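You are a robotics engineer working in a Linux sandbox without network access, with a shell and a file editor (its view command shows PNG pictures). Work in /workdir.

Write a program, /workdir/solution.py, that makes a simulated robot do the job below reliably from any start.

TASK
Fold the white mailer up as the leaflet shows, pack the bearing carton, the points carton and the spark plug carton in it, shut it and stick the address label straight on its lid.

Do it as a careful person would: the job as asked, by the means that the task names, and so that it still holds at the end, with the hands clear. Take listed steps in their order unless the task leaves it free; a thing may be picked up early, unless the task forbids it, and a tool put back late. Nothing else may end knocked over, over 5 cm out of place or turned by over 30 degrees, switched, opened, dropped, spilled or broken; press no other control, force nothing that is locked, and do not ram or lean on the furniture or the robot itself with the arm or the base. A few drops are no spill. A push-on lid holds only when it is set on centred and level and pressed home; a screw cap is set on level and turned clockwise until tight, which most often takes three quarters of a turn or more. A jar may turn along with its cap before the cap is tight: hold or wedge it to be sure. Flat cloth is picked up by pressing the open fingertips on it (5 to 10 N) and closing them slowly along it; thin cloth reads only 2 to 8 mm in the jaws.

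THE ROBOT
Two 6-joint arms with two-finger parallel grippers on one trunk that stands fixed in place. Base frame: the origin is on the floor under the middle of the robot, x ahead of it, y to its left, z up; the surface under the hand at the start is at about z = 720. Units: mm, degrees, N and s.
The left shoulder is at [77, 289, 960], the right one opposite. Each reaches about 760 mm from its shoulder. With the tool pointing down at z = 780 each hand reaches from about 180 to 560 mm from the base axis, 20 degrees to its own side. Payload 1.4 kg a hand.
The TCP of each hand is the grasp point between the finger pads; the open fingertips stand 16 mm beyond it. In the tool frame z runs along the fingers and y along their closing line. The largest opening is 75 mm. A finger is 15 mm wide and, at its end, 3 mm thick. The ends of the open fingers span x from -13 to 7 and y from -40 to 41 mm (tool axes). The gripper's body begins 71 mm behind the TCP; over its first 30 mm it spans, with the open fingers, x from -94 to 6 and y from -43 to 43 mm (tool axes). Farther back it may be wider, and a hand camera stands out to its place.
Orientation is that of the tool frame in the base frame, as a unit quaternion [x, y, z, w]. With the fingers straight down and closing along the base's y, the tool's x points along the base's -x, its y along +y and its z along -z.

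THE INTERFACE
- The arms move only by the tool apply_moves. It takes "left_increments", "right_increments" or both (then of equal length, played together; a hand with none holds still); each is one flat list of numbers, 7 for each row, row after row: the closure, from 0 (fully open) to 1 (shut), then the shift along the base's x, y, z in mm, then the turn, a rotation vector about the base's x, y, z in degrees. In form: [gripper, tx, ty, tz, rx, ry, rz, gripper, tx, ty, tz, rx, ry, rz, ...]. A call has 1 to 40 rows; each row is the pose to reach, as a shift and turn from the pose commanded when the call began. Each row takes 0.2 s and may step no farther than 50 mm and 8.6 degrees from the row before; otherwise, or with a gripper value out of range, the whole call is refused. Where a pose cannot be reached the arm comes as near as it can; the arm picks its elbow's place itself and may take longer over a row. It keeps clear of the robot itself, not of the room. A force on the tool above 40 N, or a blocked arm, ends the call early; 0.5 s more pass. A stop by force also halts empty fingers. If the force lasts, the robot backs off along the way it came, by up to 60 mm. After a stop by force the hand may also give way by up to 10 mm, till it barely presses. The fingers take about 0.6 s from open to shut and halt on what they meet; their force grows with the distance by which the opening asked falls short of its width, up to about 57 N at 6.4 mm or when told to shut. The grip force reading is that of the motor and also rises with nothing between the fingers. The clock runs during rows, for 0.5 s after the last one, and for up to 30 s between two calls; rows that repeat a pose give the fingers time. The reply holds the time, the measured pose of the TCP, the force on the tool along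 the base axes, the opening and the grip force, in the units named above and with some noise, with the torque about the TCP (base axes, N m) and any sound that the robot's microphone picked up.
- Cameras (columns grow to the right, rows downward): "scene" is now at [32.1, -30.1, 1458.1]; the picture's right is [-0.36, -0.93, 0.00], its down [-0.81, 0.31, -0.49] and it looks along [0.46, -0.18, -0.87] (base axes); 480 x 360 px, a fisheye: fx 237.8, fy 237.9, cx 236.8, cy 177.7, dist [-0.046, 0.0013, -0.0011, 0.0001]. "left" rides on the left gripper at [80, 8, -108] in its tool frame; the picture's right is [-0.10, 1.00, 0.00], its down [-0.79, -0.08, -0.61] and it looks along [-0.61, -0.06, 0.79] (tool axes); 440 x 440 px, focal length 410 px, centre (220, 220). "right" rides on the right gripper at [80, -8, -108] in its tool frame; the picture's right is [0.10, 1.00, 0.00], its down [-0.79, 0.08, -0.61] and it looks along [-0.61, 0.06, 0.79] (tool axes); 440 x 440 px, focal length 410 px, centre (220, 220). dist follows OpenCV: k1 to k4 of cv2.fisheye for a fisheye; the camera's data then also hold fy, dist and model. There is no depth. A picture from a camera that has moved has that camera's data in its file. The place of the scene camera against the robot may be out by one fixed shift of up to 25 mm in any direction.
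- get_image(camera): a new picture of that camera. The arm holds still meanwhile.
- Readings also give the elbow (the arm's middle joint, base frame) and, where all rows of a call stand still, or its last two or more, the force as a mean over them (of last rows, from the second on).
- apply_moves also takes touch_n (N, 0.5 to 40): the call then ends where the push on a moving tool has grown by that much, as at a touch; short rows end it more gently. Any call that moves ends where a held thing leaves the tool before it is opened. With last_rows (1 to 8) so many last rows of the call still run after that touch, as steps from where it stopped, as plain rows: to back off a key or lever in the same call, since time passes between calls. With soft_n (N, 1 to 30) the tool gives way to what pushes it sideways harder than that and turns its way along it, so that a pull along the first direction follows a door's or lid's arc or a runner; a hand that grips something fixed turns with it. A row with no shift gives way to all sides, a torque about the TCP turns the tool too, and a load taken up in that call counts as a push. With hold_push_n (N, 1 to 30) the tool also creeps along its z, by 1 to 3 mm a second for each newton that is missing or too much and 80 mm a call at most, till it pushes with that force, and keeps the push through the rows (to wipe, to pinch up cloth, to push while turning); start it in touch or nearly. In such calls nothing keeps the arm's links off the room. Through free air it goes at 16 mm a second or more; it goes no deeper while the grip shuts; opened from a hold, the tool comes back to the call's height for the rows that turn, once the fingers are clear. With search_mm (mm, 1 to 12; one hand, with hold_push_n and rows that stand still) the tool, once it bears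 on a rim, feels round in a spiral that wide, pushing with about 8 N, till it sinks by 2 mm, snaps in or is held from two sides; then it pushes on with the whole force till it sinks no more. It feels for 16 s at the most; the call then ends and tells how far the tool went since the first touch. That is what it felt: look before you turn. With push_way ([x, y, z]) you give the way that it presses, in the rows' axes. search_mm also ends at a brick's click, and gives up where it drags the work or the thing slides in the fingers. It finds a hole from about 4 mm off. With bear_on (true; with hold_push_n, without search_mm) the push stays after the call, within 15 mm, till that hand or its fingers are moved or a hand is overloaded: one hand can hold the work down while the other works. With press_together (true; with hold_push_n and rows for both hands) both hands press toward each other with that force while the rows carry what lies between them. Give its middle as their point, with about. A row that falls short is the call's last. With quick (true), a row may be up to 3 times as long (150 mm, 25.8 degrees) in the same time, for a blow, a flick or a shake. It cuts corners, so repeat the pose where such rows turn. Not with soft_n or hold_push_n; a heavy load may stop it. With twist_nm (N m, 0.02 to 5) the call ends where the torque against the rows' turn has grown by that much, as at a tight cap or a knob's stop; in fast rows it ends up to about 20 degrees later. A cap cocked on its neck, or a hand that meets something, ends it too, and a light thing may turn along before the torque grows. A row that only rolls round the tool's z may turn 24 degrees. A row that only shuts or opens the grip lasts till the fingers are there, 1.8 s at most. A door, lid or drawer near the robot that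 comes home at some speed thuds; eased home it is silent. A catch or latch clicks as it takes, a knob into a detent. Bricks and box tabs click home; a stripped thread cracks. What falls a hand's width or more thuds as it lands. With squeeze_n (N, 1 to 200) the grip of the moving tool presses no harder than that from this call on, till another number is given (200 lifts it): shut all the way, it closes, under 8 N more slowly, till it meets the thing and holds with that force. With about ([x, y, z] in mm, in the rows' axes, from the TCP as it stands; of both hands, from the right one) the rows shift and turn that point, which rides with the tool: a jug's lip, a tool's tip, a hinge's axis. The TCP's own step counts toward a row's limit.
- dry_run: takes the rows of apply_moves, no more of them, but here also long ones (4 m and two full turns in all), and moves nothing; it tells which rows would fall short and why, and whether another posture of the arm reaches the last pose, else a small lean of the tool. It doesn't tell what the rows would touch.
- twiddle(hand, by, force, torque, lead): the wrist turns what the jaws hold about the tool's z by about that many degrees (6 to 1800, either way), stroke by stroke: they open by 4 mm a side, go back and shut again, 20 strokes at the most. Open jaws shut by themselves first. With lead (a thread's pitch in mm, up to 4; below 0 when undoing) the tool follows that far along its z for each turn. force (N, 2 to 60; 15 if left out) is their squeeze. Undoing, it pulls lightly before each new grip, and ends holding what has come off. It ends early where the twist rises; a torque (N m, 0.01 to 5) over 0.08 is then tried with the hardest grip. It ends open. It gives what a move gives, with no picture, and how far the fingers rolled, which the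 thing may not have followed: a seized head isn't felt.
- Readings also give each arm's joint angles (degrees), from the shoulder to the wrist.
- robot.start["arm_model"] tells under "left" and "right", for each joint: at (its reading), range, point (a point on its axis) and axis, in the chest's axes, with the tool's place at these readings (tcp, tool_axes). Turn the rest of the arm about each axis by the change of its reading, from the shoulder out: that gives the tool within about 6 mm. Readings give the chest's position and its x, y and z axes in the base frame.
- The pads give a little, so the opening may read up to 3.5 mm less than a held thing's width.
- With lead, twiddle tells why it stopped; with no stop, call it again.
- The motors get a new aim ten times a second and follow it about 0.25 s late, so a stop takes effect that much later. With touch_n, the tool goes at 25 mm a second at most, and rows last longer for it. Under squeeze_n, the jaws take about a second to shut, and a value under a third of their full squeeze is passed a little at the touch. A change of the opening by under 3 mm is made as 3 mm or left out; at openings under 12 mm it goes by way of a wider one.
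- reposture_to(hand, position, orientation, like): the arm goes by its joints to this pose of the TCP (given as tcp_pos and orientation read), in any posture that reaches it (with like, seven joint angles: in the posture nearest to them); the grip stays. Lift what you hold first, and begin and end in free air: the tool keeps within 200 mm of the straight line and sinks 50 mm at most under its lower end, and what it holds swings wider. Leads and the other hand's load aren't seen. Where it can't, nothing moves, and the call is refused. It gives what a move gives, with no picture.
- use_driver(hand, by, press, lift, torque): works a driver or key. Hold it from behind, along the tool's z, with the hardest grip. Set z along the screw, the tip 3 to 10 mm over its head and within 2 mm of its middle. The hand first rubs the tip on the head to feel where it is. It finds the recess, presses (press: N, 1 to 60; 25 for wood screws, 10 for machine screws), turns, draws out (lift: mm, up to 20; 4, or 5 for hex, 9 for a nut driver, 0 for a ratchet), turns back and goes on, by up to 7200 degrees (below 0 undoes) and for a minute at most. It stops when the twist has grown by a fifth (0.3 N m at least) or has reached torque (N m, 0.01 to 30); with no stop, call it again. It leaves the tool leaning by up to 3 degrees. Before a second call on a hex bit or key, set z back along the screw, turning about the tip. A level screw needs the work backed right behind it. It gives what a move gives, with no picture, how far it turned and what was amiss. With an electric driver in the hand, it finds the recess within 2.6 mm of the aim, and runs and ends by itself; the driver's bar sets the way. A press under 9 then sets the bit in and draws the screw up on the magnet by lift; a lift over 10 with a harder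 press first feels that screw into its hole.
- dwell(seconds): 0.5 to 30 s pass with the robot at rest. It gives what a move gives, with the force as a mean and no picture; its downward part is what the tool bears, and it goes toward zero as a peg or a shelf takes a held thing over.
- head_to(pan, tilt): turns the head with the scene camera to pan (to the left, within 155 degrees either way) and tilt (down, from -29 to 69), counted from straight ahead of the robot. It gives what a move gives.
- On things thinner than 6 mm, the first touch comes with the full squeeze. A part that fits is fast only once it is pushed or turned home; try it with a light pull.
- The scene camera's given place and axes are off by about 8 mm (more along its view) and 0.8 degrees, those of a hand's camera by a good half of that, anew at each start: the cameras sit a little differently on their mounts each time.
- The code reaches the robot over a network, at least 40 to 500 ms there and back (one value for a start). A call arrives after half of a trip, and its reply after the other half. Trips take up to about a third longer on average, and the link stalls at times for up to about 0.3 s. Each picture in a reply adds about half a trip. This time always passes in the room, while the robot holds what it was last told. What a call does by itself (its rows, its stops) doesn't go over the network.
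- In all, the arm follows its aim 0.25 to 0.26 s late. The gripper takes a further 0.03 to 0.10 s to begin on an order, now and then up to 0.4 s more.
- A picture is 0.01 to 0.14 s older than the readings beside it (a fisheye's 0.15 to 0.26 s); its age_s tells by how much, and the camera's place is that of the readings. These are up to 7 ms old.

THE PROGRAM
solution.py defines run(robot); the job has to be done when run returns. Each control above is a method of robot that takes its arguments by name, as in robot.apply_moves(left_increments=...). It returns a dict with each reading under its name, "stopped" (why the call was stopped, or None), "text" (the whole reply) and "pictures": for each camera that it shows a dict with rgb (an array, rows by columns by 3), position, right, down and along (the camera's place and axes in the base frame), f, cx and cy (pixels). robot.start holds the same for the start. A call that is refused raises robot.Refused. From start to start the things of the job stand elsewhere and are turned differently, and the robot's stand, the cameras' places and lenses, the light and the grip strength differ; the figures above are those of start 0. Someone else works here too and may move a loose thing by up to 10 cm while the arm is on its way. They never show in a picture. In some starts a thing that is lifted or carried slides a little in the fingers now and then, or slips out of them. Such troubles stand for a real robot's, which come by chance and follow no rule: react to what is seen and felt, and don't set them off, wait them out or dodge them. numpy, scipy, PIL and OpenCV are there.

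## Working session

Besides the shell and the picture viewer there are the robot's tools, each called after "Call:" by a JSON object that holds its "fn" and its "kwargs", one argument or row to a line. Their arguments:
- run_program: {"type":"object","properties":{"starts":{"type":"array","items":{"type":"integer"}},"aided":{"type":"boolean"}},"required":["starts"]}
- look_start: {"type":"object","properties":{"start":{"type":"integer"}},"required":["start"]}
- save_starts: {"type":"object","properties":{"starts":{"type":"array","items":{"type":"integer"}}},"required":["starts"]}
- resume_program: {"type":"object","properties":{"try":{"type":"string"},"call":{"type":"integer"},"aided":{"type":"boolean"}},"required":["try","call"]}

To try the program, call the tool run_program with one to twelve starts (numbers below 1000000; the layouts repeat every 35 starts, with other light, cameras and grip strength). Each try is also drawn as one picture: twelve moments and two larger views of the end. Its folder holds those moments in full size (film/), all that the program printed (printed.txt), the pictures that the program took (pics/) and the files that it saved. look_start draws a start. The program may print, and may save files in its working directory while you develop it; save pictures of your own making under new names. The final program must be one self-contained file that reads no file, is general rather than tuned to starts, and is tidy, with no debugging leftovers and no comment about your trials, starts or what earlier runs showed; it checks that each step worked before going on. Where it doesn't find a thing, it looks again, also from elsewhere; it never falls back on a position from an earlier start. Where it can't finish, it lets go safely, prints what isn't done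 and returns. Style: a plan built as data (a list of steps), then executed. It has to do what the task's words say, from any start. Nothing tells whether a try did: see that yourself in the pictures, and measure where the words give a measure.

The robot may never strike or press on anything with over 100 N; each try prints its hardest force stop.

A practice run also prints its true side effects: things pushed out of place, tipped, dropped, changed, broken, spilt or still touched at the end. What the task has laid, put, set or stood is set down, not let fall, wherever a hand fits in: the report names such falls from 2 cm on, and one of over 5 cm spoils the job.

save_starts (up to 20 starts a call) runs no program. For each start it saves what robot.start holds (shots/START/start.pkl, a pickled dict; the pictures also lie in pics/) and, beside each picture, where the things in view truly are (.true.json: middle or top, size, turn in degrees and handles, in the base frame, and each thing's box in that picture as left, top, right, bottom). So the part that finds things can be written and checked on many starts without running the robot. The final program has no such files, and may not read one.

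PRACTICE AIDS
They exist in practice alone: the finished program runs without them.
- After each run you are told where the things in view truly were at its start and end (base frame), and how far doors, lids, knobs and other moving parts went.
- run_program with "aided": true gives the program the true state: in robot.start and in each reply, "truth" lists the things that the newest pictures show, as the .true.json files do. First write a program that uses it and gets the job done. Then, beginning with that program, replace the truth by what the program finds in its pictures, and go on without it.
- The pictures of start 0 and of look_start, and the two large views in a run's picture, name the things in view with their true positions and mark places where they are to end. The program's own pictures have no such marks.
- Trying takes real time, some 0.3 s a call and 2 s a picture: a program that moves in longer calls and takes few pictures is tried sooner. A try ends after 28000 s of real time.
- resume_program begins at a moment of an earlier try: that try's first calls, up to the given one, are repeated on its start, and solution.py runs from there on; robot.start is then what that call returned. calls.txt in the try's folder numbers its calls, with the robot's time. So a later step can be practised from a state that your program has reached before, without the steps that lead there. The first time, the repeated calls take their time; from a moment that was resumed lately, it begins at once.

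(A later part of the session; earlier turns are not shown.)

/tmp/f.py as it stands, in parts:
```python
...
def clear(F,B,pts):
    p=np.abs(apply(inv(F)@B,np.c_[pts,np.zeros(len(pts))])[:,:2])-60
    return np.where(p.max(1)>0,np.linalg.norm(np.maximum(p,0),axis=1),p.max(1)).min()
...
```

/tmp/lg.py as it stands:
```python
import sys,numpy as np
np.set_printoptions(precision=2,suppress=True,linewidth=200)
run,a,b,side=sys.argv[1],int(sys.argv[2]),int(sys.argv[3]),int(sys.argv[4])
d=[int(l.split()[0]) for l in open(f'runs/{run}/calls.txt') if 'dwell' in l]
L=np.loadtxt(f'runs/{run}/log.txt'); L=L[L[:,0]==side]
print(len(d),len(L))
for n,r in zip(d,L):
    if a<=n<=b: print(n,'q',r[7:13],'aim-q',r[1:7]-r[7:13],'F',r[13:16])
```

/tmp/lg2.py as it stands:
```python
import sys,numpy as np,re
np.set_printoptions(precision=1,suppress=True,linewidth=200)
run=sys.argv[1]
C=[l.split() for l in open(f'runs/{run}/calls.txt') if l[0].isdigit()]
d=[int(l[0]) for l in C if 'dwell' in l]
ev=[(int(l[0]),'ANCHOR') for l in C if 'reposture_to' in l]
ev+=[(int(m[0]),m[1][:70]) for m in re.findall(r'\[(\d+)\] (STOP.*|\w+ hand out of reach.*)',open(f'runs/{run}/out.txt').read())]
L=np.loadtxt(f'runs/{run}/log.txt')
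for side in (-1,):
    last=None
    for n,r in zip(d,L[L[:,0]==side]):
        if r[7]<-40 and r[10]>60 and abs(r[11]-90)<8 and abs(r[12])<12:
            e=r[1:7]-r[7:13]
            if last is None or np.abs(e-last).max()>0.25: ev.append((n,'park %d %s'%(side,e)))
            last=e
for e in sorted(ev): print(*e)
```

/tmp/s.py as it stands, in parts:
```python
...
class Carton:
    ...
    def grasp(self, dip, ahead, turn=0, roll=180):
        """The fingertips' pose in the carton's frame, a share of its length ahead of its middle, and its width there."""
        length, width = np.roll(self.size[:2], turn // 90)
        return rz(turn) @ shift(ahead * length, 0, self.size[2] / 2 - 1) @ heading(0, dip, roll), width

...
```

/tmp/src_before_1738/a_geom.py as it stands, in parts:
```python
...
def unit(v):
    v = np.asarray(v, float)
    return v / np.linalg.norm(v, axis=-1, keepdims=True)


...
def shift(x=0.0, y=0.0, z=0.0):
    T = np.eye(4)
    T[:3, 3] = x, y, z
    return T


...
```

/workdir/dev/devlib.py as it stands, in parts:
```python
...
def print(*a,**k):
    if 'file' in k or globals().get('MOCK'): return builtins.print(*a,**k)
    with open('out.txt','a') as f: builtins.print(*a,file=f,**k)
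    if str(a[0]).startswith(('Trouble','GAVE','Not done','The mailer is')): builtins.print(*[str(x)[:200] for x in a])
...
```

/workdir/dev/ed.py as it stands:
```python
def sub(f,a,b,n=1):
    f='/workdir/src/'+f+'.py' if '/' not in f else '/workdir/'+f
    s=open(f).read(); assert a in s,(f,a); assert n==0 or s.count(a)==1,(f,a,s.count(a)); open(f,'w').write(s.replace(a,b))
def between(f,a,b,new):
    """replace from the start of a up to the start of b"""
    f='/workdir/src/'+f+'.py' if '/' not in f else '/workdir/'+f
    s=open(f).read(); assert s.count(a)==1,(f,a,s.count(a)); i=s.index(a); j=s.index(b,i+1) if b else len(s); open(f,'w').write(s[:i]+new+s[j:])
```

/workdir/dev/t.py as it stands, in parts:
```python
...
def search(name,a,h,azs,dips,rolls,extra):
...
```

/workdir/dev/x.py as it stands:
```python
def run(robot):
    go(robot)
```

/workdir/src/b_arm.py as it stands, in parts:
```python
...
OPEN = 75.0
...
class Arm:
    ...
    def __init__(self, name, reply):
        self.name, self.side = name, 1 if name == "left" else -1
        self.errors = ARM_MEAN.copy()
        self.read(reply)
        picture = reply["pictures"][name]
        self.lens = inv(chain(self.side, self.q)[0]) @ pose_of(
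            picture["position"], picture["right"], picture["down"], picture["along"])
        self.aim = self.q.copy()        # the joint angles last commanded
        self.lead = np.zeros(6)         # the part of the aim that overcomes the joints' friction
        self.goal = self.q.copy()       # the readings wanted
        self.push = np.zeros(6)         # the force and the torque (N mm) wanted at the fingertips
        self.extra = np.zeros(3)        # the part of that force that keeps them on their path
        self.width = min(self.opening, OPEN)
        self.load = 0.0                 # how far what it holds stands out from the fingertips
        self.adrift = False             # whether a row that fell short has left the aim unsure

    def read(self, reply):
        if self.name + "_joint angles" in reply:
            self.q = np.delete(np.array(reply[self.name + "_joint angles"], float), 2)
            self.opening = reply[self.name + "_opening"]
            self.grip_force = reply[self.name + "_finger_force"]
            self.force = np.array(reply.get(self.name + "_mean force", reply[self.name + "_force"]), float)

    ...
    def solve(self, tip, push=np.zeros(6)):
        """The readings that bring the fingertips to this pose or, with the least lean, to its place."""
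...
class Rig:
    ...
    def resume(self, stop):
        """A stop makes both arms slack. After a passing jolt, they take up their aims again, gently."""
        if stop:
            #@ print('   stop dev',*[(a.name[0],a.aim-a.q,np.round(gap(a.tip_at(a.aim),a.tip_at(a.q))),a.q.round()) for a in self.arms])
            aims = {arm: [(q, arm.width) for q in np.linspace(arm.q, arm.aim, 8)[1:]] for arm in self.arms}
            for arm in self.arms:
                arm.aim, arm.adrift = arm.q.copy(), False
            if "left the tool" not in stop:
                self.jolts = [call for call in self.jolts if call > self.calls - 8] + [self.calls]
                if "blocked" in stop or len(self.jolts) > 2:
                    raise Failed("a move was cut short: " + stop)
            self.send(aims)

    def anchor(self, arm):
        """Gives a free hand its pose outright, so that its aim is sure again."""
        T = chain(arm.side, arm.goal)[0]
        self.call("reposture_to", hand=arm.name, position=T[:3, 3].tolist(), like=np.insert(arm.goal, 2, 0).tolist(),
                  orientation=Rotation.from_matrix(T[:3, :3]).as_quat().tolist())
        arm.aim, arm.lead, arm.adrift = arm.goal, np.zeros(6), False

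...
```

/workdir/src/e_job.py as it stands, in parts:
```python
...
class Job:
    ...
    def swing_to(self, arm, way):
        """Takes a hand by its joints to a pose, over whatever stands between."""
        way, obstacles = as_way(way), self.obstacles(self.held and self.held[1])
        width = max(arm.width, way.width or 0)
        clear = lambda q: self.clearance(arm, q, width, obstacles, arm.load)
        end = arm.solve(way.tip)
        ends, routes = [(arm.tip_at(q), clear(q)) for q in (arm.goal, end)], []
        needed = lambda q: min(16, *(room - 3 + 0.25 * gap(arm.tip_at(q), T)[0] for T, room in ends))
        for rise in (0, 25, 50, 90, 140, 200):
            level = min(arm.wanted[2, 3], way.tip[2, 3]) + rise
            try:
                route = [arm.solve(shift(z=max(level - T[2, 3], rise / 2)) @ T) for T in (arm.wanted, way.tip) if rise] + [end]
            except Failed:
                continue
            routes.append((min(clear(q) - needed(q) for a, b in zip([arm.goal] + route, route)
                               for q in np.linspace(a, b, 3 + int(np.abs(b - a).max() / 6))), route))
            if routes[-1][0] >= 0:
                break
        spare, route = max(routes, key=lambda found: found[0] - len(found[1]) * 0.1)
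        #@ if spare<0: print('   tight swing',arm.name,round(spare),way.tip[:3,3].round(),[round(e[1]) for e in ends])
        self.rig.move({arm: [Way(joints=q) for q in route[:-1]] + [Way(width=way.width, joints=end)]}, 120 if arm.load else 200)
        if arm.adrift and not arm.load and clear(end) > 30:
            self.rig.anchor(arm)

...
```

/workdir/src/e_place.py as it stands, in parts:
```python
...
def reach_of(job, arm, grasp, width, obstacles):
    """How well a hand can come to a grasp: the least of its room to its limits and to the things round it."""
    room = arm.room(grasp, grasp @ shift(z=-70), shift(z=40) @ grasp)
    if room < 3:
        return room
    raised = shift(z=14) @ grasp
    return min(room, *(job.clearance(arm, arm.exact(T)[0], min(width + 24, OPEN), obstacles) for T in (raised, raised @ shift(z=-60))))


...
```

```bash
cd /workdir; grep -B2 -A3 reposture_to runs/109_start51/calls.txt runs/108_start80/calls.txt | cut -c1-100; python3 /tmp/lg2.py 109_start51; cat > /tmp/lg3.py <<'E'
import sys,numpy as np,re,glob
np.set_printoptions(precision=1,suppress=True,linewidth=200)
for d in sorted(glob.glob('runs/109_*')):
    o=open(d+'/out.txt').read()
    st=[(int(m[0]),m[1][:1],'left' if 'left the' in m[2] else 'F') for m in re.findall(r'\[(\d+)\] STOP .*?\((\w+) hand\): (.*)',o)]
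    print(d,st)
    for n in re.findall(r'close look \[(\d+)\]',o):
        for l in open(d+'/moves.txt'):
            k=int(l.split()[0])
            if int(n)<k<int(n)+14 and 'w' in l:
                m=re.search(r'want\[(.*?)\] miss\[(.*?)\]',l)
                if float(m[1].split()[2])<15: print('    ',k,l.split()[1],m[2]); break
E
python3 /tmp/lg3.py
```

```text
runs/109_start51/calls.txt-1029 2159.4 s apply_moves
runs/109_start51/calls.txt-1030 2163.4 s apply_moves
runs/109_start51/calls.txt:1031 2164.6 s reposture_to
runs/109_start51/calls.txt-1032 2166.0 s dwell
runs/109_start51/calls.txt-1033 2166.4 s get_image
runs/109_start51/calls.txt-1034 2169.9 s apply_moves
--
runs/108_start80/calls.txt-771 1391.9 s apply_moves
runs/108_start80/calls.txt-772 1398.9 s apply_moves
runs/108_start80/calls.txt:773 1399.8 s reposture_to
runs/108_start80/calls.txt-774 1400.8 s apply_moves
runs/108_start80/calls.txt-775 1402.0 s dwell
runs/108_start80/calls.txt-776 1404.2 s apply_moves
4 park -1 [-0.2 -1.1  0.2  0.1 -0.7 -0.4]
64 park -1 [ 0.  -1.1  0.7  0.4 -0.5  0.7]
67 park -1 [ 0.1 -1.2 -0.6 -0.8 -0.8  1.1]
150 park -1 [-0.2 -1.3 -1.   0.8  0.5 -0.9]
171 park -1 [-0.2 -1.   0.3  1.  -0.8 -0.6]
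191 park -1 [-0.1 -1.4  1.3  0.1 -0.5 -0.5]
213 park -1 [-0.3 -1.1  0.7  0.7 -0.6 -0.6]
233 park -1 [-0.4 -1.1  0.7  0.6 -0.8 -1. ]
254 park -1 [ 0.1 -1.1  0.8  0.5 -0.7 -0.4]
272 park -1 [-0.3 -1.4  1.2  0.2 -0.7 -0.8]
320 park -1 [-0.4 -1.1  0.6  0.7  0.6  0.5]
371 park -1 [-0.7 -1.   0.6  0.6 -0.9 -1.1]
389 park -1 [ 0.2 -1.1  0.8  0.3 -0.5 -0.4]
419 park -1 [-0.1  0.9 -0.7  0.3 -0.7 -0.4]
541 park -1 [-0.2  1.  -1.   0.6 -0.4 -0.5]
625 park -1 [-0.3  1.2 -1.6  0.7 -0.7 -0.8]
717 park -1 [-0.5  0.6 -0.4  0.2 -0.8 -1. ]
786 STOP stopped in row 1 (left hand): the held thing left the tool; the c
823 park -1 [-0.  -0.4 -0.9  0.9 -1.5 -0.2]
852 park -1 [ 0.3 -0.1  0.4 -0.2 -0.2  1.1]
918 park -1 [ 0.2 -0.2 -1.1  1.1 -1.5  0. ]
983 right hand out of reach, approached as far as the arm can: row 1 (row 
1031 ANCHOR
1036 park -1 [-0.5  1.  -1.3  0.7 -0.8 -0.9]
1064 park -1 [-0.1 -1.   0.7  0.4  0.5  0.5]
1174 park -1 [-0.1  1.1 -1.1  0.5  0.1 -0.5]
1356 park -1 [ 0.2  1.  -0.9  0.3  0.2 -0.2]
1442 park -1 [-0.5  1.1 -0.7  0.1  0.3 -0.9]
1499 park -1 [ 0.2  0.9 -0.7  0.2  0.3 -0.2]
1532 STOP stopped in row 1 (right hand): the held thing left the tool; the 
1711 park -1 [-0.   0.4 -0.8  0.6  0.2 -0.5]
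runs/109_start115 [(998, 'r', 'left'), (1062, 'l', 'F'), (1477, 'r', 'left'), (1485, 'r', 'left'), (1489, 'r', 'left')]
     90 l -3. -5.  3.
     130 r  1. -3.  1.
     168 l  1. -9. -1.
     805 r  1. -6. -2.
     1057 l   0. -14.  -6.
     1115 r  0. -6. -2.
     1172 l  0. -4. -2.
runs/109_start139 [(858, 'l', 'left'), (899, 'l', 'left')]
     81 l -6.  2.  0.
     1153 l -1. -5. -3.
     1210 r  -1. -10.  -7.
runs/109_start47 [(667, 'l', 'F')]
     85 l -7. -1. -2.
     123 l -5.  2. -2.
     1039 l  1. -7.  0.
     1096 r  -2. -11.  -6.
runs/109_start48 [(199, 'l', 'F'), (1519, 'r', 'left'), (1520, 'r', 'left'), (1528, 'r', 'left')]
     84 l -3. -1. -0.
     123 l -4. -5. -1.
     582 l -1. -2. -1.
     1076 l  1. -2. -3.
     1130 r -0. -6. -1.
     1166 r -0. -3. -2.
     1217 l  3. -2. -3.
runs/109_start49 [(949, 'l', 'left')]
     182 l -0. -3. -1.
     223 l -1. -5. -1.
     689 l  0. -1. -1.
     1226 l -0. -4. -2.
     1280 r -1.  1. -5.
runs/109_start51 [(786, 'l', 'left'), (1532, 'r', 'left')]
     86 l  3.  2. -2.
     125 r  2.  3. -1.
     1081 l  2. -3. -4.
     1138 r -1. -5. -3.
     1192 l  1. -4. -3.
     1229 l -1. -5. -3.
runs/109_start53 [(846, 'l', 'left'), (1059, 'l', 'F'), (1060, 'r', 'left'), (1549, 'r', 'left')]
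     86 l -1. -3. -1.
     126 r -1. -5. -1.
     598 l  2. -4. -3.
     1124 l  3. -3. -4.
     1176 r  0. -4. -2.
     1232 l  0. -5.  0.
runs/109_start55 [(1074, 'l', 'left'), (1526, 'r', 'left')]
     85 l -6. -0. -2.
     587 l  2. -6. -1.
     1065 l  2. -3. -3.
     1111 l  1. -4. -4.
     1163 r  5. -6. -3.
     1217 l  2. -2. -2.
runs/109_start56 [(380, 'l', 'F'), (1038, 'r', 'left'), (1567, 'r', 'left')]
     86 l -1. -2.  1.
     126 l -0. -5. -2.
     1105 l -2. -5. -3.
     1161 r -0. -3. -3.
     1198 r  0. -3. -2.
     1255 l  1. -6. -6.
runs/109_start59 [(445, 'l', 'F'), (1534, 'r', 'left'), (1538, 'r', 'left'), (1541, 'r', 'left'), (1543, 'r', 'left'), (1545, 'r', 'left')]
     86 l  5. -1. -2.
     841 r  2. -8. -2.
     1105 l  1. -3. -5.
     1161 r  1. -7. -2.
     1218 l -0. -1. -6.
runs/109_start60 [(739, 'l', 'left'), (949, 'r', 'left'), (1426, 'r', 'left'), (1427, 'r', 'left')]
     95 l -1. -4. -0.
     138 l -1. -5.  0.
     1013 l -1. -8. -6.
     1066 r  0. -4. -1.
     1122 l -3. -8. -3.
runs/109_start68 [(990, 'l', 'F'), (994, 'r', 'left'), (995, 'r', 'left'), (999, 'r', 'left'), (1583, 'r', 'left'), (1584, 'r', 'left'), (1589, 'r', 'left')]
     83 r -6. -3.  2.
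     124 l -3.  1.  0.
     1062 l  2. -8. -4.
     1155 l  -1. -10.  -6.
     1212 r  1. -7. -6.
     1269 l  2. -7. -6.
```

```bash
cd /workdir; python3 /tmp/lg.py 109_start51 770 825 -1 | cut -c1-130 | awk 'NR%2==0'; grep -A1 "STOP" runs/109_start51/out.txt | cut -c1-260; python3 /tmp/lg.py 109_start51 1520 1545 1 | cut -c1-130;python3 /tmp/lg.py 109_start48 190 210 -1 | cut -c1-130; grep -A1 "STOP" runs/109_start48/out.txt | cut -c1-260 | head -2
```

```text
772 q [ 37.8  40.8 115.7  -9.8  94.2  42. ] aim-q [ 0.01  6.54  3.4   9.46  1.88 -1.4 ] F [-2.46 -2.39 23.24]
776 q [ 37.8  40.8 115.7  -9.8  94.2  42. ] aim-q [ 0.01  6.54  3.4   9.46  1.88 -1.4 ] F [-2.68 -2.34 23.17]
781 q [ 37.8  40.8 115.7  -9.8  94.2  42. ] aim-q [ 0.01  6.54  3.4   9.46  1.88 -1.4 ] F [-2.66 -2.13 22.97]
785 q [ 37.8  40.8 115.6  -9.8  94.2  42. ] aim-q [ 0.01  6.54  3.5   9.46  1.88 -1.4 ] F [-2.46 -2.07 22.92]
791 q [ 37.8  41.  115.5  -9.8  94.2  42. ] aim-q [ 0.01  6.34  3.6   9.46  1.88 -1.4 ] F [-3.62 -3.04 25.56]
796 q [ 37.8  41.  115.5  -9.7  94.2  42. ] aim-q [ 0.01  6.34  3.6   9.36  1.88 -1.4 ] F [-3.64 -2.7  25.29]
800 q [ 37.8  41.  115.5  -9.7  94.2  42. ] aim-q [ 0.01  6.34  3.6   9.36  1.88 -1.4 ] F [-3.76 -3.21 25.83]
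805 q [ 37.8  41.  115.4  -9.7  94.2  42. ] aim-q [ 0.01  6.34  3.7   9.36  1.88 -1.4 ] F [-3.34 -2.78 25.31]
809 q [ 37.8  41.  115.4  -9.7  94.2  42. ] aim-q [ 0.01  6.34  3.7   9.36  1.88 -1.4 ] F [-3.47 -2.72 25.21]
814 q [ 37.8  41.  115.4  -9.6  94.2  42. ] aim-q [ 0.01  6.34  3.7   9.26  1.88 -1.4 ] F [-3.21 -2.26 25.05]
823 q [-48.8  10.2 102.4  67.4  91.   -2. ] aim-q [-0.   -0.44 -0.93  0.87 -1.54 -0.16] F [-1.08  1.61 -0.67]
   [786] STOP stopped in row 1 (left hand): the held thing left the tool; the commanded pose is now the measured one
   stop dev ('l', array([-0.4,  1.8, -0.3, -0.8, -0.1, -0.2]), array([10.,  1.]), array([ 31.,  34., 132., -30., 112.,  23.])) ('r', array([ 0. ,  7. ,  3.6, 10. ,  2. , -1.5]), array([125.,  20.]), array([ 38.,  40., 116., -10.,  94.,  42.]))
--
   [1532] STOP stopped in row 1 (right hand): the held thing left the tool; the commanded pose is now the measured one
   stop dev ('l', array([ 0.6, -2. ,  1.2,  0.9, -0. ,  0.7]), array([14.,  1.]), array([16., 68., 59., 39., 48., 24.])) ('r', array([-0.1,  2.8,  1.2, -1.3,  2.2, -0.9]), array([33.,  3.]), array([ 30.,  62.,  33.,  76.,  51., -52.]))
504 504
1534 q [16.3 67.6 59.2 38.5 48.4 24.1] aim-q [ 0.45 -1.43  0.6   1.24 -0.02  0.42] F [ 4.48 -0.36 -1.15]
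511 511
190 q [-50.9   8.3 101.6  65.8  89.   -0.7] aim-q [ 0.11 -1.18  0.93  0.26 -0.33 -0.39] F [ 1.28 -1.33  0.42]
195 q [42.6 54.3 79.1 28.2 98.4 40.8] aim-q [-0.11  1.03  0.4  -0.67  0.68  0.34] F [ 0.02 -0.15  0.92]
197 q [42.4 54.2 79.2 28.1 98.6 40.5] aim-q [-0.43  1.13 -0.95 -0.57  0.48 -0.5 ] F [-1.78 -1.35  0.7 ]
210 q [-50.4   8.1 101.9  65.5  89.1  -0.5] aim-q [-0.39 -0.98  0.63  0.56 -0.43 -0.59] F [ 1.3  -1.4   0.51]
   [199] STOP stopped in row 4 (left hand): the force on the tool passed its limit at 40 N (the readings are from after the stop); the commanded pose is now the measured one
   stop dev ('l', array([0.3, 2.6, 1.6, 0.5, 0.6, 0.5]), array([32.,  5.]), array([ -2.,  32., 125.,   4.,  88.,  -6.])) ('r', array([-0.2,  3.4,  1.6,  0.9, -0.3, -0.5]), array([44.,  6.]), array([42., 54., 79., 28., 98., 40.]))
```

```bash
cd /workdir/dev; python3 - <<'E'
from ed import *
sub('b_arm',"arm.aim, arm.adrift = arm.q.copy(), False","arm.aim, arm.adrift = arm.q.copy(), True")
sub('b_arm',"# whether a row that fell short has left the aim unsure","# whether a stop, or a row that fell short, has left the aim unsure")
sub('e_job',"""        end = arm.solve(way.tip)
        ends, routes""","""        end = arm.solve(way.tip)
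        if arm.adrift and not arm.load and clear(arm.goal) > 30:
            self.rig.anchor(arm)
        ends, routes""")
sub('e_place','''    """How well a hand can come to a grasp: the least of its room to its limits and to the things round it."""
    room = arm.room(grasp, grasp @ shift(z=-70), shift(z=40) @ grasp)
''','''    """How well a hand can come to a grasp: the least of its room to its limits, to the things round it and to what it
    is to take. It strays most toward its shoulder."""
    outward = unit(grasp[:2, 3] - (60, 300 * arm.side))
    room = min(arm.room(grasp, grasp @ shift(z=-70), shift(z=40) @ grasp), (OPEN - width) / 2 + 3 - 9 * abs(grasp[:2, 1] @ outward))
''')
E
grep -n "def unit" -A3 ../src/a_geom.py; grep -n "reach_of" ../src/*.py | cut -c1-170; cat mock.py | head -120
```

```text
33:def unit(v):
34-    v = np.asarray(v, float)
35-    return v / np.linalg.norm(v, axis=-1, keepdims=True)
36-
../src/e_place.py:148:def reach_of(job, arm, grasp, width, obstacles):
../src/e_place.py:163:    reach, turn = max((reach_of(job, arm, frame @ rz(turn) @ grasp, width, obstacles), turn) for turn in carton.like_turns())
../src/e_place.py:270:        if reach_of(job, arm, place @ grasp, width, obstacles) > 5:
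../src/e_place.py:278:        reach = reach_of(job, arm, frame @ grasp, width, obstacles) if width < 65 else 0
../src/e_place.py:296:        reach = lambda touch: min(12, *(reach_of(job, arm, carton.frame @ shift(*s * moves[k]) @ touch, 0, obstacles) for s in (0, 1)))
../src/e_place.py:315:            if reach_of(job, arm, place @ grasp, width, obstacles) > 5:
"""offline run of the plan with an ideal robot and ideal sight: mock.py layouts [first last] ; V=1 for clearances"""
import sys,os,time,numpy as np
sys.path.insert(0,'/workdir/dev'); os.makedirs('/tmp/mock',exist_ok=True); os.chdir('/tmp/mock')
from lay import layout
G={'__name__':'sol'}; exec(compile(open(os.environ.get('SOL','/workdir/solution.py')).read(),'solution.py','exec'),G); globals().update({k:v for k,v in G.items() if not k.startswith('__') and k!='print'})
G['MOCK']=True; V=int(os.environ.get('V',0))
def call(s,control,**a):
    for arm in s.arms: arm.q=arm.goal.copy(); arm.opening=arm.width or (60 if any(f.name=="prise" for f in __import__("traceback").extract_stack()) else 2)
    s.heard+='click'; return {'stopped':None}
Rig.call=call; Rig.wait=lambda s,seconds=0:None; Rig.settle=lambda s,*a,**k:None
G['brief']=G['show']=G['save']=G['check_held']=G['log_view']=lambda *a,**k:None
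Job.look=lambda s,arm=None:type('V',(),dict(foreign=None,light=0,free=1,project=lambda s,p:p,cover=lambda s,f:np.zeros((9,9))))(); G['is_white']=lambda *a:False; Carton.find_at=lambda s,v,f,*a:f; Job.locate=lambda s,*a,**k:None; Job.calibrate=lambda s,n:None; Job.map_table=lambda s:None; Job.sight_blank=lambda s:(s.frame,0)
Job.fit=lambda s,v,f,u:(f,{'lid':90},1); Job.find=lambda s,finder,what:s.label if what=='label' else finder.__self__.frame
Carton.find=lambda s,v,w:s.frame; Carton.note=0; G['fit_place']=lambda v,i,f,frame,rise=0:(frame,1); G['seek']=lambda v,p,f,*a:f; Carton.coloured=lambda *a:(1,0)
G['sample']=(lambda f:lambda im,uv:f(im,uv) if np.ndim(im) else np.ones(uv.shape[:2],np.float32))(sample)
def links(side,q):
    P=chain(side,q)[1]
    return np.vstack([np.linspace(P[2],P[3],16),np.linspace(P[3],P[4],5)])
def cloud(side,q,w,fingers):
    p,n=hand_cloud(side,w); keep=np.ones(len(p),bool) if fingers else ~np.isin(n,('f1','f2'))
    return apply(chain(side,q)[0],p[keep]),n[keep]
def hgap(qa,wa,qb,wb,fingers):
    if np.linalg.norm((chain(1,qa)[0]-chain(-1,qb)[0])[:3,3])>480: return 999,''
    a,na=cloud(1,qa,wa,fingers); b,nb=cloud(-1,qb,wb,fingers); la,lb=links(1,qa),links(-1,qb); ta,tb=cKDTree(a),cKDTree(b)
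    d,i=ta.query(b,distance_upper_bound=120); j=d.argmin(); out=[(d[j],na[min(i[j],len(a)-1)]+'/'+nb[j])]
    d,i=ta.query(lb); out.append((d.min()-35,na[i[d.argmin()]]+'/link')); d,i=tb.query(la); out.append((d.min()-35,'link/'+nb[i[d.argmin()]]))
    out.append((cKDTree(la).query(lb)[0].min()-70,'link/link'))
    return min(out)
_send=Rig.send; _move=G['_rmove']
BL=[]
def move(s,paths,speed=120.0,**o):
    BL.clear()
    before={arm:(arm.goal,arm.aim,arm.width) for arm in s.arms}; sent={}; n0=len(LEANS); trace={arm:[] for arm in s.arms}; give=Arm.give
    def g(arm,q,f):
        if sys._getframe(1).f_code.co_name=='move': trace[arm].append(q); BL.append((round(40+6*max(1.3*np.linalg.norm(f[:3])-1.5,0)-12-gap(chain(arm.side,q)[0],chain(arm.side,q+give(arm,q,1.3*f))[0])[0]),arm.name[0],round(np.linalg.norm(f[:3]),1)))
        return give(arm,q,f)
    Arm.give=g; Rig.send=lambda s,aims,**o:sent.update(aims)
    try: _move(s,paths,speed,**o)
    finally: Arm.give=give; Rig.send=_send
    n=max(map(len,sent.values())); job=JOBS[0]; notes={}; gc=gw=gm=(999,'')
    things=[(c.name[:5],cKDTree(face_points(c.faces(c.frame),5))) for c in job.cartons]+[('feeder',cKDTree(face_points(feeder_faces(job.label),6)))]
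    for k in sorted(set(range(0,n,max(1,n//int(os.environ.get("N",6)))))|{n-1}) if V else ():
        st=[(trace[a][k],*sent[a][k]) if a in sent else before[a] for a in s.arms]
        true=[x[0]+a.bent(x[0],a.errors) for a,x in zip(s.arms,st)]
        gc=min(gc,hgap(st[0][1],st[0][2],st[1][1],st[1][2],False)); gw=min(gw,hgap(true[0],st[0][2],true[1],st[1][2],True))
        if len(sent)==1:
            i=int(s.left in sent); gm=min(gm,(*hgap(st[0][i],st[0][2],st[1][1-i],st[1][2],False),k,n))
        for a,x in zip(s.arms,st):
            if a not in sent: continue
            dq=np.abs(x[1]-x[0]).max()
            if dq>11: notes[a.name[0]+' LOAD']=min(notes.get(a.name[0]+' LOAD',(99,)),(-dq,''))
            p=apply(a.tip_at(x[0])@inv(TIP),hand_cloud(a.side,x[2])[0][::3])
            for nm,tree in things:
                d=tree.query(p,distance_upper_bound=9)[0].min()
                if d<8 and not any(f.name in('pick','set_down','pack','move_aside','put_down') and getattr(sys._getframe(i).f_locals.get('carton'),'name','')[:5]==nm for i,f in enumerate(__import__('traceback').extract_stack()[::-1])): notes[a.name[0]+' '+nm]=min(notes.get(a.name[0]+' '+nm,(99,)),(d,''))
            ang=getattr(job,'assume',None)
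            if ang is not None and V>1:
                for c in clearances(a.side,a.tip_at(x[0]),x[2],ang((k+1)/n) if callable(ang) else ang,job.frame,near=6):
                    key,_,v=c.partition('='); key,_,at=key.partition('@'); key=a.name[0]+' '+key
                    if 'ROOM' not in key: notes[key]=min(notes.get(key,(99,)),(float(v.split()[0]) if v else 0,at))
    for a in sent: a.aim,a.width=sent[a][-1]
    call(s,'')
    t=' '.join((['MIX %.0f %s %d/%d'%gm] if gm[0]<30 else [])+['cmd %.0f %s'%gc]*int(gc[0]<25)+['true %.0f %s'%gw]*int(gw[0]<15)+['[%s%s %.0f]'%(k,'@'+v[1] if v[1] else '',v[0]) for k,v in notes.items()])
    lean=max(LEANS[n0:],key=lambda l:l[1],default=('',0))
    if lean[1]>(5 if V else 10): t+=' lean %s %.0f'%lean
    if min(BL)[0]<8: t+=' BLOCK %d %s %s'%min(BL)
    if t: print('    %s:'%'/'.join('%s%d'%(f.name[:9],f.lineno) for f in __import__('traceback').extract_stack()[-4:] if f.filename=='solution.py' and f.name not in ('move','follow','swing','draw_back','swing_to')),t)
Rig.follow=lambda s,paths,most=6,speed=80,**o:move(s,paths,speed,**o)
Rig.move=move
_drag=drag; _shove=shove
def drag(job,T): print('    drag',T[:2,3].round(),round(yaw_of(T))); _drag(job,T)
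def shove(job,a,T): print('    shove',a.name,T[:2,3].round(),round(yaw_of(T))); _shove(job,a,T)
G['drag']=drag; G['shove']=shove
#MAIN
first,last=map(int,sys.argv[2:4]) if len(sys.argv)>3 else (0,99)
for n in eval('['+sys.argv[1]+']'):
    class R: start=pickle.load(open(f'/workdir/shots/{n}/start.pkl','rb')); Refused=KeyError
    job=Job(Spy(R())); JOBS[:]=[job]; T=layout(n); t0=time.time()
    fr=lambda name,d,turn=0:on_table(*T[name]['centre'][:2],T[name]['yaw']+turn) if name in T else on_table(*d)
    job.frame=fr('white mailer',None); job.label=shift(z=75)@fr('address label',(560,-330,0),90)
    for c,d,turn in zip(job.cartons,((585,336,10),(520,-200,0),(600,420,0)),(0,90,0)): c.frame=fr(c.name,d,turn)
    edge=min([300]+[c.frame[0,3]-38 for c in job.cartons]+[job.frame[0,3]-110])
    job.table=(GRID[...,0]>edge)&(GRID[...,0]<1000)&(np.abs(GRID[...,1]-job.frame[1,3])<600)
    ex,e0,e1={27:(850,-150,250),16:(810,-200,200),17:(840,-200,200),15:(800,-300,130),6:(715,-90,380),12:(700,-230,200),13:(690,-220,130),14:(650,-250,130),20:(705,-70,360),25:(720,-100,300),11:(735,-200,250),33:(735,-100,300),23:(745,-150,250),10:(735,-200,280),32:(735,-100,300)}.get(n,(765,-300,300)); job.tall=(GRID[...,0]>ex)&(GRID[...,0]<950)&(GRID[...,1]>e0)&(GRID[...,1]<e1)
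    job.clutter=footprint(laid(*f) for f in feeder_faces(job.label)+label_faces(job.label))|job.tall
    if os.path.exists('/workdir/dev/map_%d.pkl'%n): vars(job).update(pickle.load(open('/workdir/dev/map_%d.pkl'%n,'rb')))
    job.survey.tips={a:(View(R.start['pictures'][a.name]),0) for a in job.arms}
    job.park(); print('#### layout',n,[(round(P[0,3]),round(P[1,3]),round(yaw_of(P))) for s in STATIONS for P in [s.place(job)]])
    for k,step in enumerate(make_plan(job)):
        if k>last: break
        job.assume=dict(job.angles)
        if k<first:
            job.angles.update({4:{"right inner":19},5:{"left inner":19},6:{"front":11},3:{"left wing":14},9:{"left front ear":92,"left back ear":92},11:{"right front ear":92,"right back ear":92}}.get(k,{}))
            if step.at: job.frame=step.at.place(job)
            if k>=19: job.angles.update(lid=75 if k==19 else 90,tuck=95)
            if k==2:
                for c,p in zip(job.cartons,((500,480,20),(340,-420,-20),(370,480,20))): c.frame=on_table(*p)
            if step.action is pack: job.cartons.remove(step.arguments[0])
            job.angles.update({m:u[0] for m,u in step.bends.items()}); continue
        if V: print('  ==',k,step.title)
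        if os.environ.get('MOVE') and k==int(os.environ.get('AT',22)): job.frame=on_table(*eval(os.environ['MOVE']))
        LOADS.clear()
        try: step.do(job); os.environ.get('L') and print('  load',k,step.title,[max([l[1:] for l in LOADS if l[0]==n],default=0) for n in ('left','right')])
        except Failed as e: print('  FAILED',k,step.title,e,[(f.name,f.lineno) for f in __import__('traceback').extract_tb(e.__traceback__)][2:-1]); job.assume=None; let_go(job); job.angles.update({m:u[0] for m,u in step.bends.items()})
    print('   %.0f s'%(time.time()-t0))
```

```bash
cd /workdir; cat dev/build.sh; dev/build.sh dev/x.py; (python3 -u dev/mock.py $(seq -s, 0 17) 0 15 > /tmp/m1.txt 2>&1 &); (python3 -u dev/mock.py $(seq -s, 18 34) 0 15 > /tmp/m2.txt 2>&1 &) ; sed -n '1,/^class Carton/p' src/c_see.py
```

```text
#!/bin/bash
cd /workdir; cat src/*.py dev/devlib.py dev/shape.py $1 | sed -E 's/^( *)#@ /\1/' > solution.py; python3 -m py_compile solution.py
# ---------------------------------------------------------------- pictures

def sample(image, uv):
    return map_coordinates(image, [uv[..., 1], uv[..., 0]], order=1, cval=0.0)


def blur(image, sigma):
    return cv2.GaussianBlur(np.asarray(image, np.float32), (0, 0), sigma)


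def grown(mask, size):
    """A mask widened by so many cells, or narrowed if that is below 0."""
    disc = cv2.getStructuringElement(cv2.MORPH_ELLIPSE, (2 * abs(size) + 1,) * 2)
    return (cv2.dilate if size > 0 else cv2.erode)(mask.astype(np.uint8), disc) > 0


class View:
    """A picture with the pose of the camera that took it. Its colours are measured against the table's."""

    def __init__(self, picture):
        self.pose = pose_of(picture["position"], picture["right"], picture["down"], picture["along"])
        self.focal = np.array([picture["f"], picture.get("fy", picture["f"])])
        self.centre = np.array([picture["cx"], picture["cy"]]) - 0.5
        self.fisheye = [] if picture.get("dist") is None else list(picture["dist"])
        #@ self.rgb=picture["rgb"]
        r, g, b = rgb = np.moveaxis(blur(picture["rgb"], 0.7) + 3, 2, 0)
        brown = (1.6 * b < r) & (r < 2.7 * b) & (1.2 * g < r) & (r < 1.75 * g) & (g > 50)
        r, g, b = rgb / np.float32(np.median(rgb[:, brown], 1) if brown.sum() > 2000 else (125, 85, 60))[:, None, None]
        self.light, self.red, self.blue = g, np.log(r / g), np.log(b / g)
        self.card = (b - r) / 1.4                               # 1 on white card, 0 on the table
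        self.foreign = np.minimum(np.hypot(self.red, self.blue) / 0.42, 1)
        self.free = np.ones_like(g)                             # 0 where the picture tells nothing

    def project(self, points, pose=None):
        p = apply(inv(self.pose if pose is None else pose), points)
        if not self.fisheye:
            return p[..., :2] / np.maximum(p[..., 2:], 1.0) * self.focal + self.centre
        radius = np.maximum(np.hypot(p[..., 0], p[..., 1]), 1e-9)
        angle = np.arctan2(radius, p[..., 2])
        bent = angle * np.polyval([*self.fisheye[::-1], 1], angle ** 2)
        return p[..., :2] * (bent / radius)[..., None] * self.focal + self.centre

    def plan(self, image, height=0.0):
        """An image of this view as it falls on the map's grid at a height over the table."""
        uv = self.project(GRID + (TABLE + height) * UP).astype(np.float32)
        return cv2.remap(np.asarray(image, np.float32), uv[..., 0], uv[..., 1], cv2.INTER_LINEAR)

    def hide(self, middles, radii):
        """Marks what lies behind some balls as not seen."""
        self.free = self.free.copy()
        for middle, radius in zip(middles, radii):
            ray = middle - self.pose[:3, 3]
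            if ray @ self.pose[:3, 2] > 20:
                across = unit(np.cross(ray, self.pose[:3, 0]))
                ring = [cos(a) * across + sin(a) * np.cross(unit(ray), across) for a in range(0, 360, 30)]
                cv2.fillConvexPoly(self.free, self.project(middle + (radius + 6) * np.array(ring)).round().astype(np.int32), 0)

    def cover(self, faces, zoom=1):
        """The pixels that some faces cover. A face is a pose and an outline in its plane z = 0."""
        mask = np.zeros(np.multiply(self.free.shape, zoom), np.uint8)
        for T, polygon in faces:
            ring = np.c_[polygon, np.zeros(len(polygon))]
            ring = np.linspace(ring, np.roll(ring, -1, 0), 3, endpoint=False, axis=1).reshape(-1, 3)
            uv = np.clip((self.project(apply(T, ring)) + 0.5) * zoom - 0.5, -9000, 9000)
            cv2.fillPoly(mask, [np.round(uv * 8).astype(np.int32)], 1, shift=3)
        return mask


PITCH = 5.0
GRID = np.stack(np.meshgrid(np.arange(-150, 1101, PITCH), np.arange(-800, 801, PITCH), 0), -1)[:, :, 0]


def cell(points):
    """The map's column and row of points."""
    return (np.asarray(points)[..., :2] - GRID[0, 0, :2]) / PITCH


def peak(plan):
    """The highest value on a map, and its place."""
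    return plan.max(), GRID.reshape(-1, 3)[plan.argmax()]


def rectangle(length, width):
    return mirrored([(length / 2, -width / 2), (length / 2, width / 2)])


def cuboid(T, size):
    """The faces of a block that stands with the middle of its foot at T."""
    x, y, z = size
    T = T @ shift(z=z / 2)
    return [(T @ facing @ shift(z=s * depth / 2), outline) for s in (-1, 1) for facing, depth, outline in (
        (rz(0), z, rectangle(x, y)), (rx(90), y, rectangle(x, z)), (ry(90), x, rectangle(z, y)))]


def edge_points(polygon, step=4.0):
    """Points along a counter-clockwise outline in the plane z = 0, and the outward normals there."""
    corners = np.c_[polygon, np.zeros(len(polygon))]
    runs = np.roll(corners, -1, 0) - corners
    counts = (np.linalg.norm(runs, axis=1) / step).astype(int)
    shares = np.concatenate([(np.arange(count) + 0.5) / count for count in counts if count])
    corners, runs = np.repeat(corners, counts, 0), np.repeat(runs, counts, 0)
    return corners + shares[:, None] * runs, unit(np.cross(runs, UP))


def placed_edges(poses, points, normals):
    """Edge points, their normals and their tangents, each taken to the base frame by its pose."""
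    turned = lambda vectors: (poses[..., :3, :3] @ vectors[..., None])[..., 0]
    return turned(points) + poses[..., :3, 3], turned(normals), turned(np.cross(UP, normals))


def seen_edges(view, points, normals, tangents):
    """The pixels of edge points, and the way outward across the edge there."""
    uv = view.project(points)
    across, along = (unit(view.project(points + way) - uv + 1e-9) for way in (normals, tangents))
    return uv, unit(across - along * (across * along).sum(1, keepdims=True) + 1e-9)


def outline(view, faces, step=4.0):
    """The edge points that lie on the faces' common outline in a view: their faces' numbers, the points, their normals."""
    edges = [edge_points(polygon, step) for _, polygon in faces]
    numbers = np.repeat(np.arange(len(faces)), [len(points) for points, _ in edges])
    points, normals = (np.vstack(part) for part in zip(*edges))
    uv, across = seen_edges(view, *placed_edges(np.array([T for T, _ in faces])[numbers], points, normals))
    mask = view.cover(faces, 3)
    outside = np.all([map_coordinates(mask, 3 * (uv + d * across).T[::-1] + 1, order=0, cval=1) == 0 for d in (0.6, 1.8, 3)], 0)
    return numbers[outside], points[outside], normals[outside]


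def seek(view, parts, frame, reach, yaws, step):
    """Tries a grid of shifts and turns of frame for the one at which outlines stand out best.

    Each part is an image and a function that gives, for a frame, faces that are bright in it.
    """
    pixels = step * view.focal[0] / np.linalg.norm(frame[:3, 3] - view.pose[:3, 3])
    parts = [(blur(image, 0.7 * pixels), faces_at) for image, faces_at in parts]
    line = np.arange(-int(reach / step), int(reach / step) + 1) * step
    shifts, best = np.array([(x, y, 0) for x in line for y in line]), (-np.inf, frame)
    for yaw in yaws:
        scores = np.zeros(len(shifts))
        for image, faces_at in parts:
            faces = faces_at(frame @ rz(yaw))
            numbers, points, normals = outline(view, faces, 2 * step)
            edges = placed_edges(np.array([T for T, _ in faces])[numbers], points, normals)
            uv, across = view.project(edges[0] + shifts[:, None]), 1.3 * pixels * seen_edges(view, *edges)[1]
            fall = (sample(image, uv - across) - sample(image, uv + across)) * sample(view.free, uv + across)
            scores += fall.sum(1) / max(len(points), 1)
        if scores.max() > best[0]:
            best = scores.max(), shift(*shifts[scores.argmax()]) @ frame @ rz(yaw)
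    return best[1]


def find_edges(view, image, edges, reach):
    """Seeks, across each edge, the steepest outward fall of image: which are found, where, and the way across."""
    uv, across = seen_edges(view, *edges)
    offsets = np.arange(-reach - 1, reach + 1.01, 0.25)
    line = uv[:, None] + across[:, None] * offsets[:, None]
    profile = sample(image, line)
    fall = profile[:, :-8] - profile[:, 8:]
    best = fall.argmax(1)
    found = (fall.max(1) > 0.15) & (sample(view.free, line).min(1) > 0.99) & (best > 0) & (best < fall.shape[1] - 1)
    return found, uv + across * offsets[4:-4][best][:, None], across


def fit_shape(view, image, faces_at, x, spread, reaches):
    """Fits the parameters x of faces_at(x), which may move by about spread, to the outline in an image.

    Gives the parameters, the information on them and the share of the visible outline that fits.
    """
    prior, spread = np.array(x, float), np.array(spread, float)
    for reach in reaches:
        numbers, points, normals = outline(view, faces_at(x))
        edges_at = lambda x: placed_edges(np.array([T for T, _ in faces_at(x)])[numbers], points, normals)
        found, seen, across = find_edges(view, image, edges_at(x), reach)
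        if found.sum() < 12:
            return prior, np.zeros((len(x), len(x))), 0.0
        misses = lambda x: ((view.project(edges_at(x)[0][found]) - seen[found]) * across[found]).sum(1)
        slope = (np.array([misses(x + d) for d in np.eye(len(x)) * 0.01]) - misses(x)).T / 0.01
        for _ in range(3):
            miss = misses(x)
            weight = 1 / (1 + (miss / (0.25 * reach)) ** 2)
            information = slope.T @ (weight[:, None] * slope)
            x = x - np.linalg.solve(information + np.diag(spread ** -2), slope.T @ (weight * miss) + (x - prior) / spread ** 2)
    uv, across = seen_edges(view, *edges_at(x))
    visible = np.minimum(*(sample(view.free, uv + d * across) for d in (-reach - 1, reach + 1))) > 0.99
    return x, information, (np.abs(misses(x)) < 0.5 * reach).sum() / max(visible.sum(), 1)


def fit_place(view, image, faces_at, frame, rise=0.01):
    """Fits the place and turn of a level thing, and its height by about rise: its frame, and the share that fits."""
    frame_of = lambda x: shift(*x[:3]) @ frame @ rz(x[3])
    x, _, share = fit_shape(view, image, lambda x: faces_at(frame_of(x)), np.zeros(4), (20, 20, rise, 10),
                            (3, 2, 2) if view.fisheye else (10, 7, 5, 3, 3))
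    return frame_of(x), share


# ---------------------------------------------------------------- finding things

BLANK = mirrored([
    (0, -111.5), (4, -112.3), (7.2, -114.5), (9.3, -118), (10, -122.3), (99.5, -122.3), (100, -120.5), (133, -118),
    (157.6, -104.1), (157.6, -68), (153.7, -64.3), (153.7, -63.3), (165, -63.3), (165, -59), (230.3, -56), (230.3, -44),
    (233, -43), (233, -22), (230.3, -21), (230.3, 21), (233, 22), (233, 43), (230.3, 44), (230.3, 56), (165, 59.2),
    (165, 63.3), (153.7, 63.3), (153.7, 64.3), (157.6, 68), (157.6, 104.3), (133, 118.7), (101, 120.8), (100, 122.4),
    (97, 123.5), (101, 126.7), (109, 130.6), (115.3, 135.3), (121.7, 141.5), (133.6, 157), (144.2, 176), (144.2, 217.7),
    (94, 235.2), (93.5, 242.5), (87.8, 242.5), (87.8, 277), (86.3, 283.5), (82, 290), (76, 294.8), (68, 297.3), (0, 297.3)])
LABEL, FEEDER = (90, 60), (118, 120, 75)


def blank_faces(frame):
    return [(frame @ shift(z=CARD), BLANK)]


def label_faces(frame):
    """The label's frame lies at its middle; x runs from its free end into the feeder."""
    return [(frame, rectangle(*LABEL))]


def feeder_faces(frame):
    return cuboid(frame @ shift(37.5, 0, -FEEDER[2]), FEEDER)


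def find_blank(view):
    """The flat blank's frame from a scene picture, and the share of its outline that is seen there."""
    plan = view.plan(np.clip(4 * view.card - 1, 0, 1))
    half, best = 66, (-np.inf,)
    for yaw in range(-180, 180, 4):
        inside = np.zeros((2 * half + 1,) * 2, np.float32)
        corners = np.array(BLANK) @ rz(yaw)[:2, :2].T / PITCH + half
        cv2.fillPoly(inside, [np.round(corners * 8).astype(np.int32)], 1.0, shift=3)
        score, place = peak(cv2.filter2D(plan, -1, blur(inside, 0.8) - blur(inside, 3), borderType=cv2.BORDER_CONSTANT))
        best = max(best, (score, *place[:2], yaw))
    frame = fit_place(view, view.card, blank_faces, on_table(*best[1:]))[0]
    return frame, fit_place(view, view.card, blank_faces, frame, 25.0)[1]


def match_blank(view, frame, search):
    """Where the blank seems to lie for this view's camera pose: its frame, the information on it, the share seen."""
    pivot = view.pose[:3, 3] + view.pose[:3, 2] * (TABLE - view.pose[2, 3]) / min(view.pose[2, 2], -0.5)
    pivot, rest = shift(*pivot), shift(*-pivot) @ frame
    pivot = seek(view, [(np.clip(3 * view.card - 0.5, 0, 1), lambda T: blank_faces(T @ rest))], pivot, search,
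                 np.arange(-int(search / 7.5), int(search / 7.5) + 1) * 1.5, 3.0)
    x, _, _ = fit_shape(view, view.card, lambda x: blank_faces(pivot @ nudge(x) @ rest), np.zeros(6), (50, 50, 30, 8, 8, 8),
                        (4, 3, 3, 2, 2) if view.fisheye else (14, 10, 7, 5, 3, 2, 2))
    frame = pivot @ nudge(x) @ rest
    _, information, share = fit_shape(view, view.card, lambda x: blank_faces(frame @ nudge(x)), np.zeros(6), np.ones(6), (2,))
    return frame, information, share


def find_table(view):
    """The cells of the map that belong to the table."""
    bare = grown(view.plan(view.foreign < 0.45) > 0.5, -3)
    _, labels, sizes, _ = cv2.connectedComponentsWithStats(bare.astype(np.uint8))
    parts = [k for k in range(1, len(sizes)) if sizes[k, 4] > 600 and 150 < GRID[labels == k][:, 0].mean() < 850]
    hull = cv2.convexHull(np.argwhere(np.isin(labels, parts))[:, ::-1].astype(np.int32))
    return grown(cv2.fillConvexPoly(np.zeros(bare.shape, np.uint8), hull, 1), 3)


class Carton:
```

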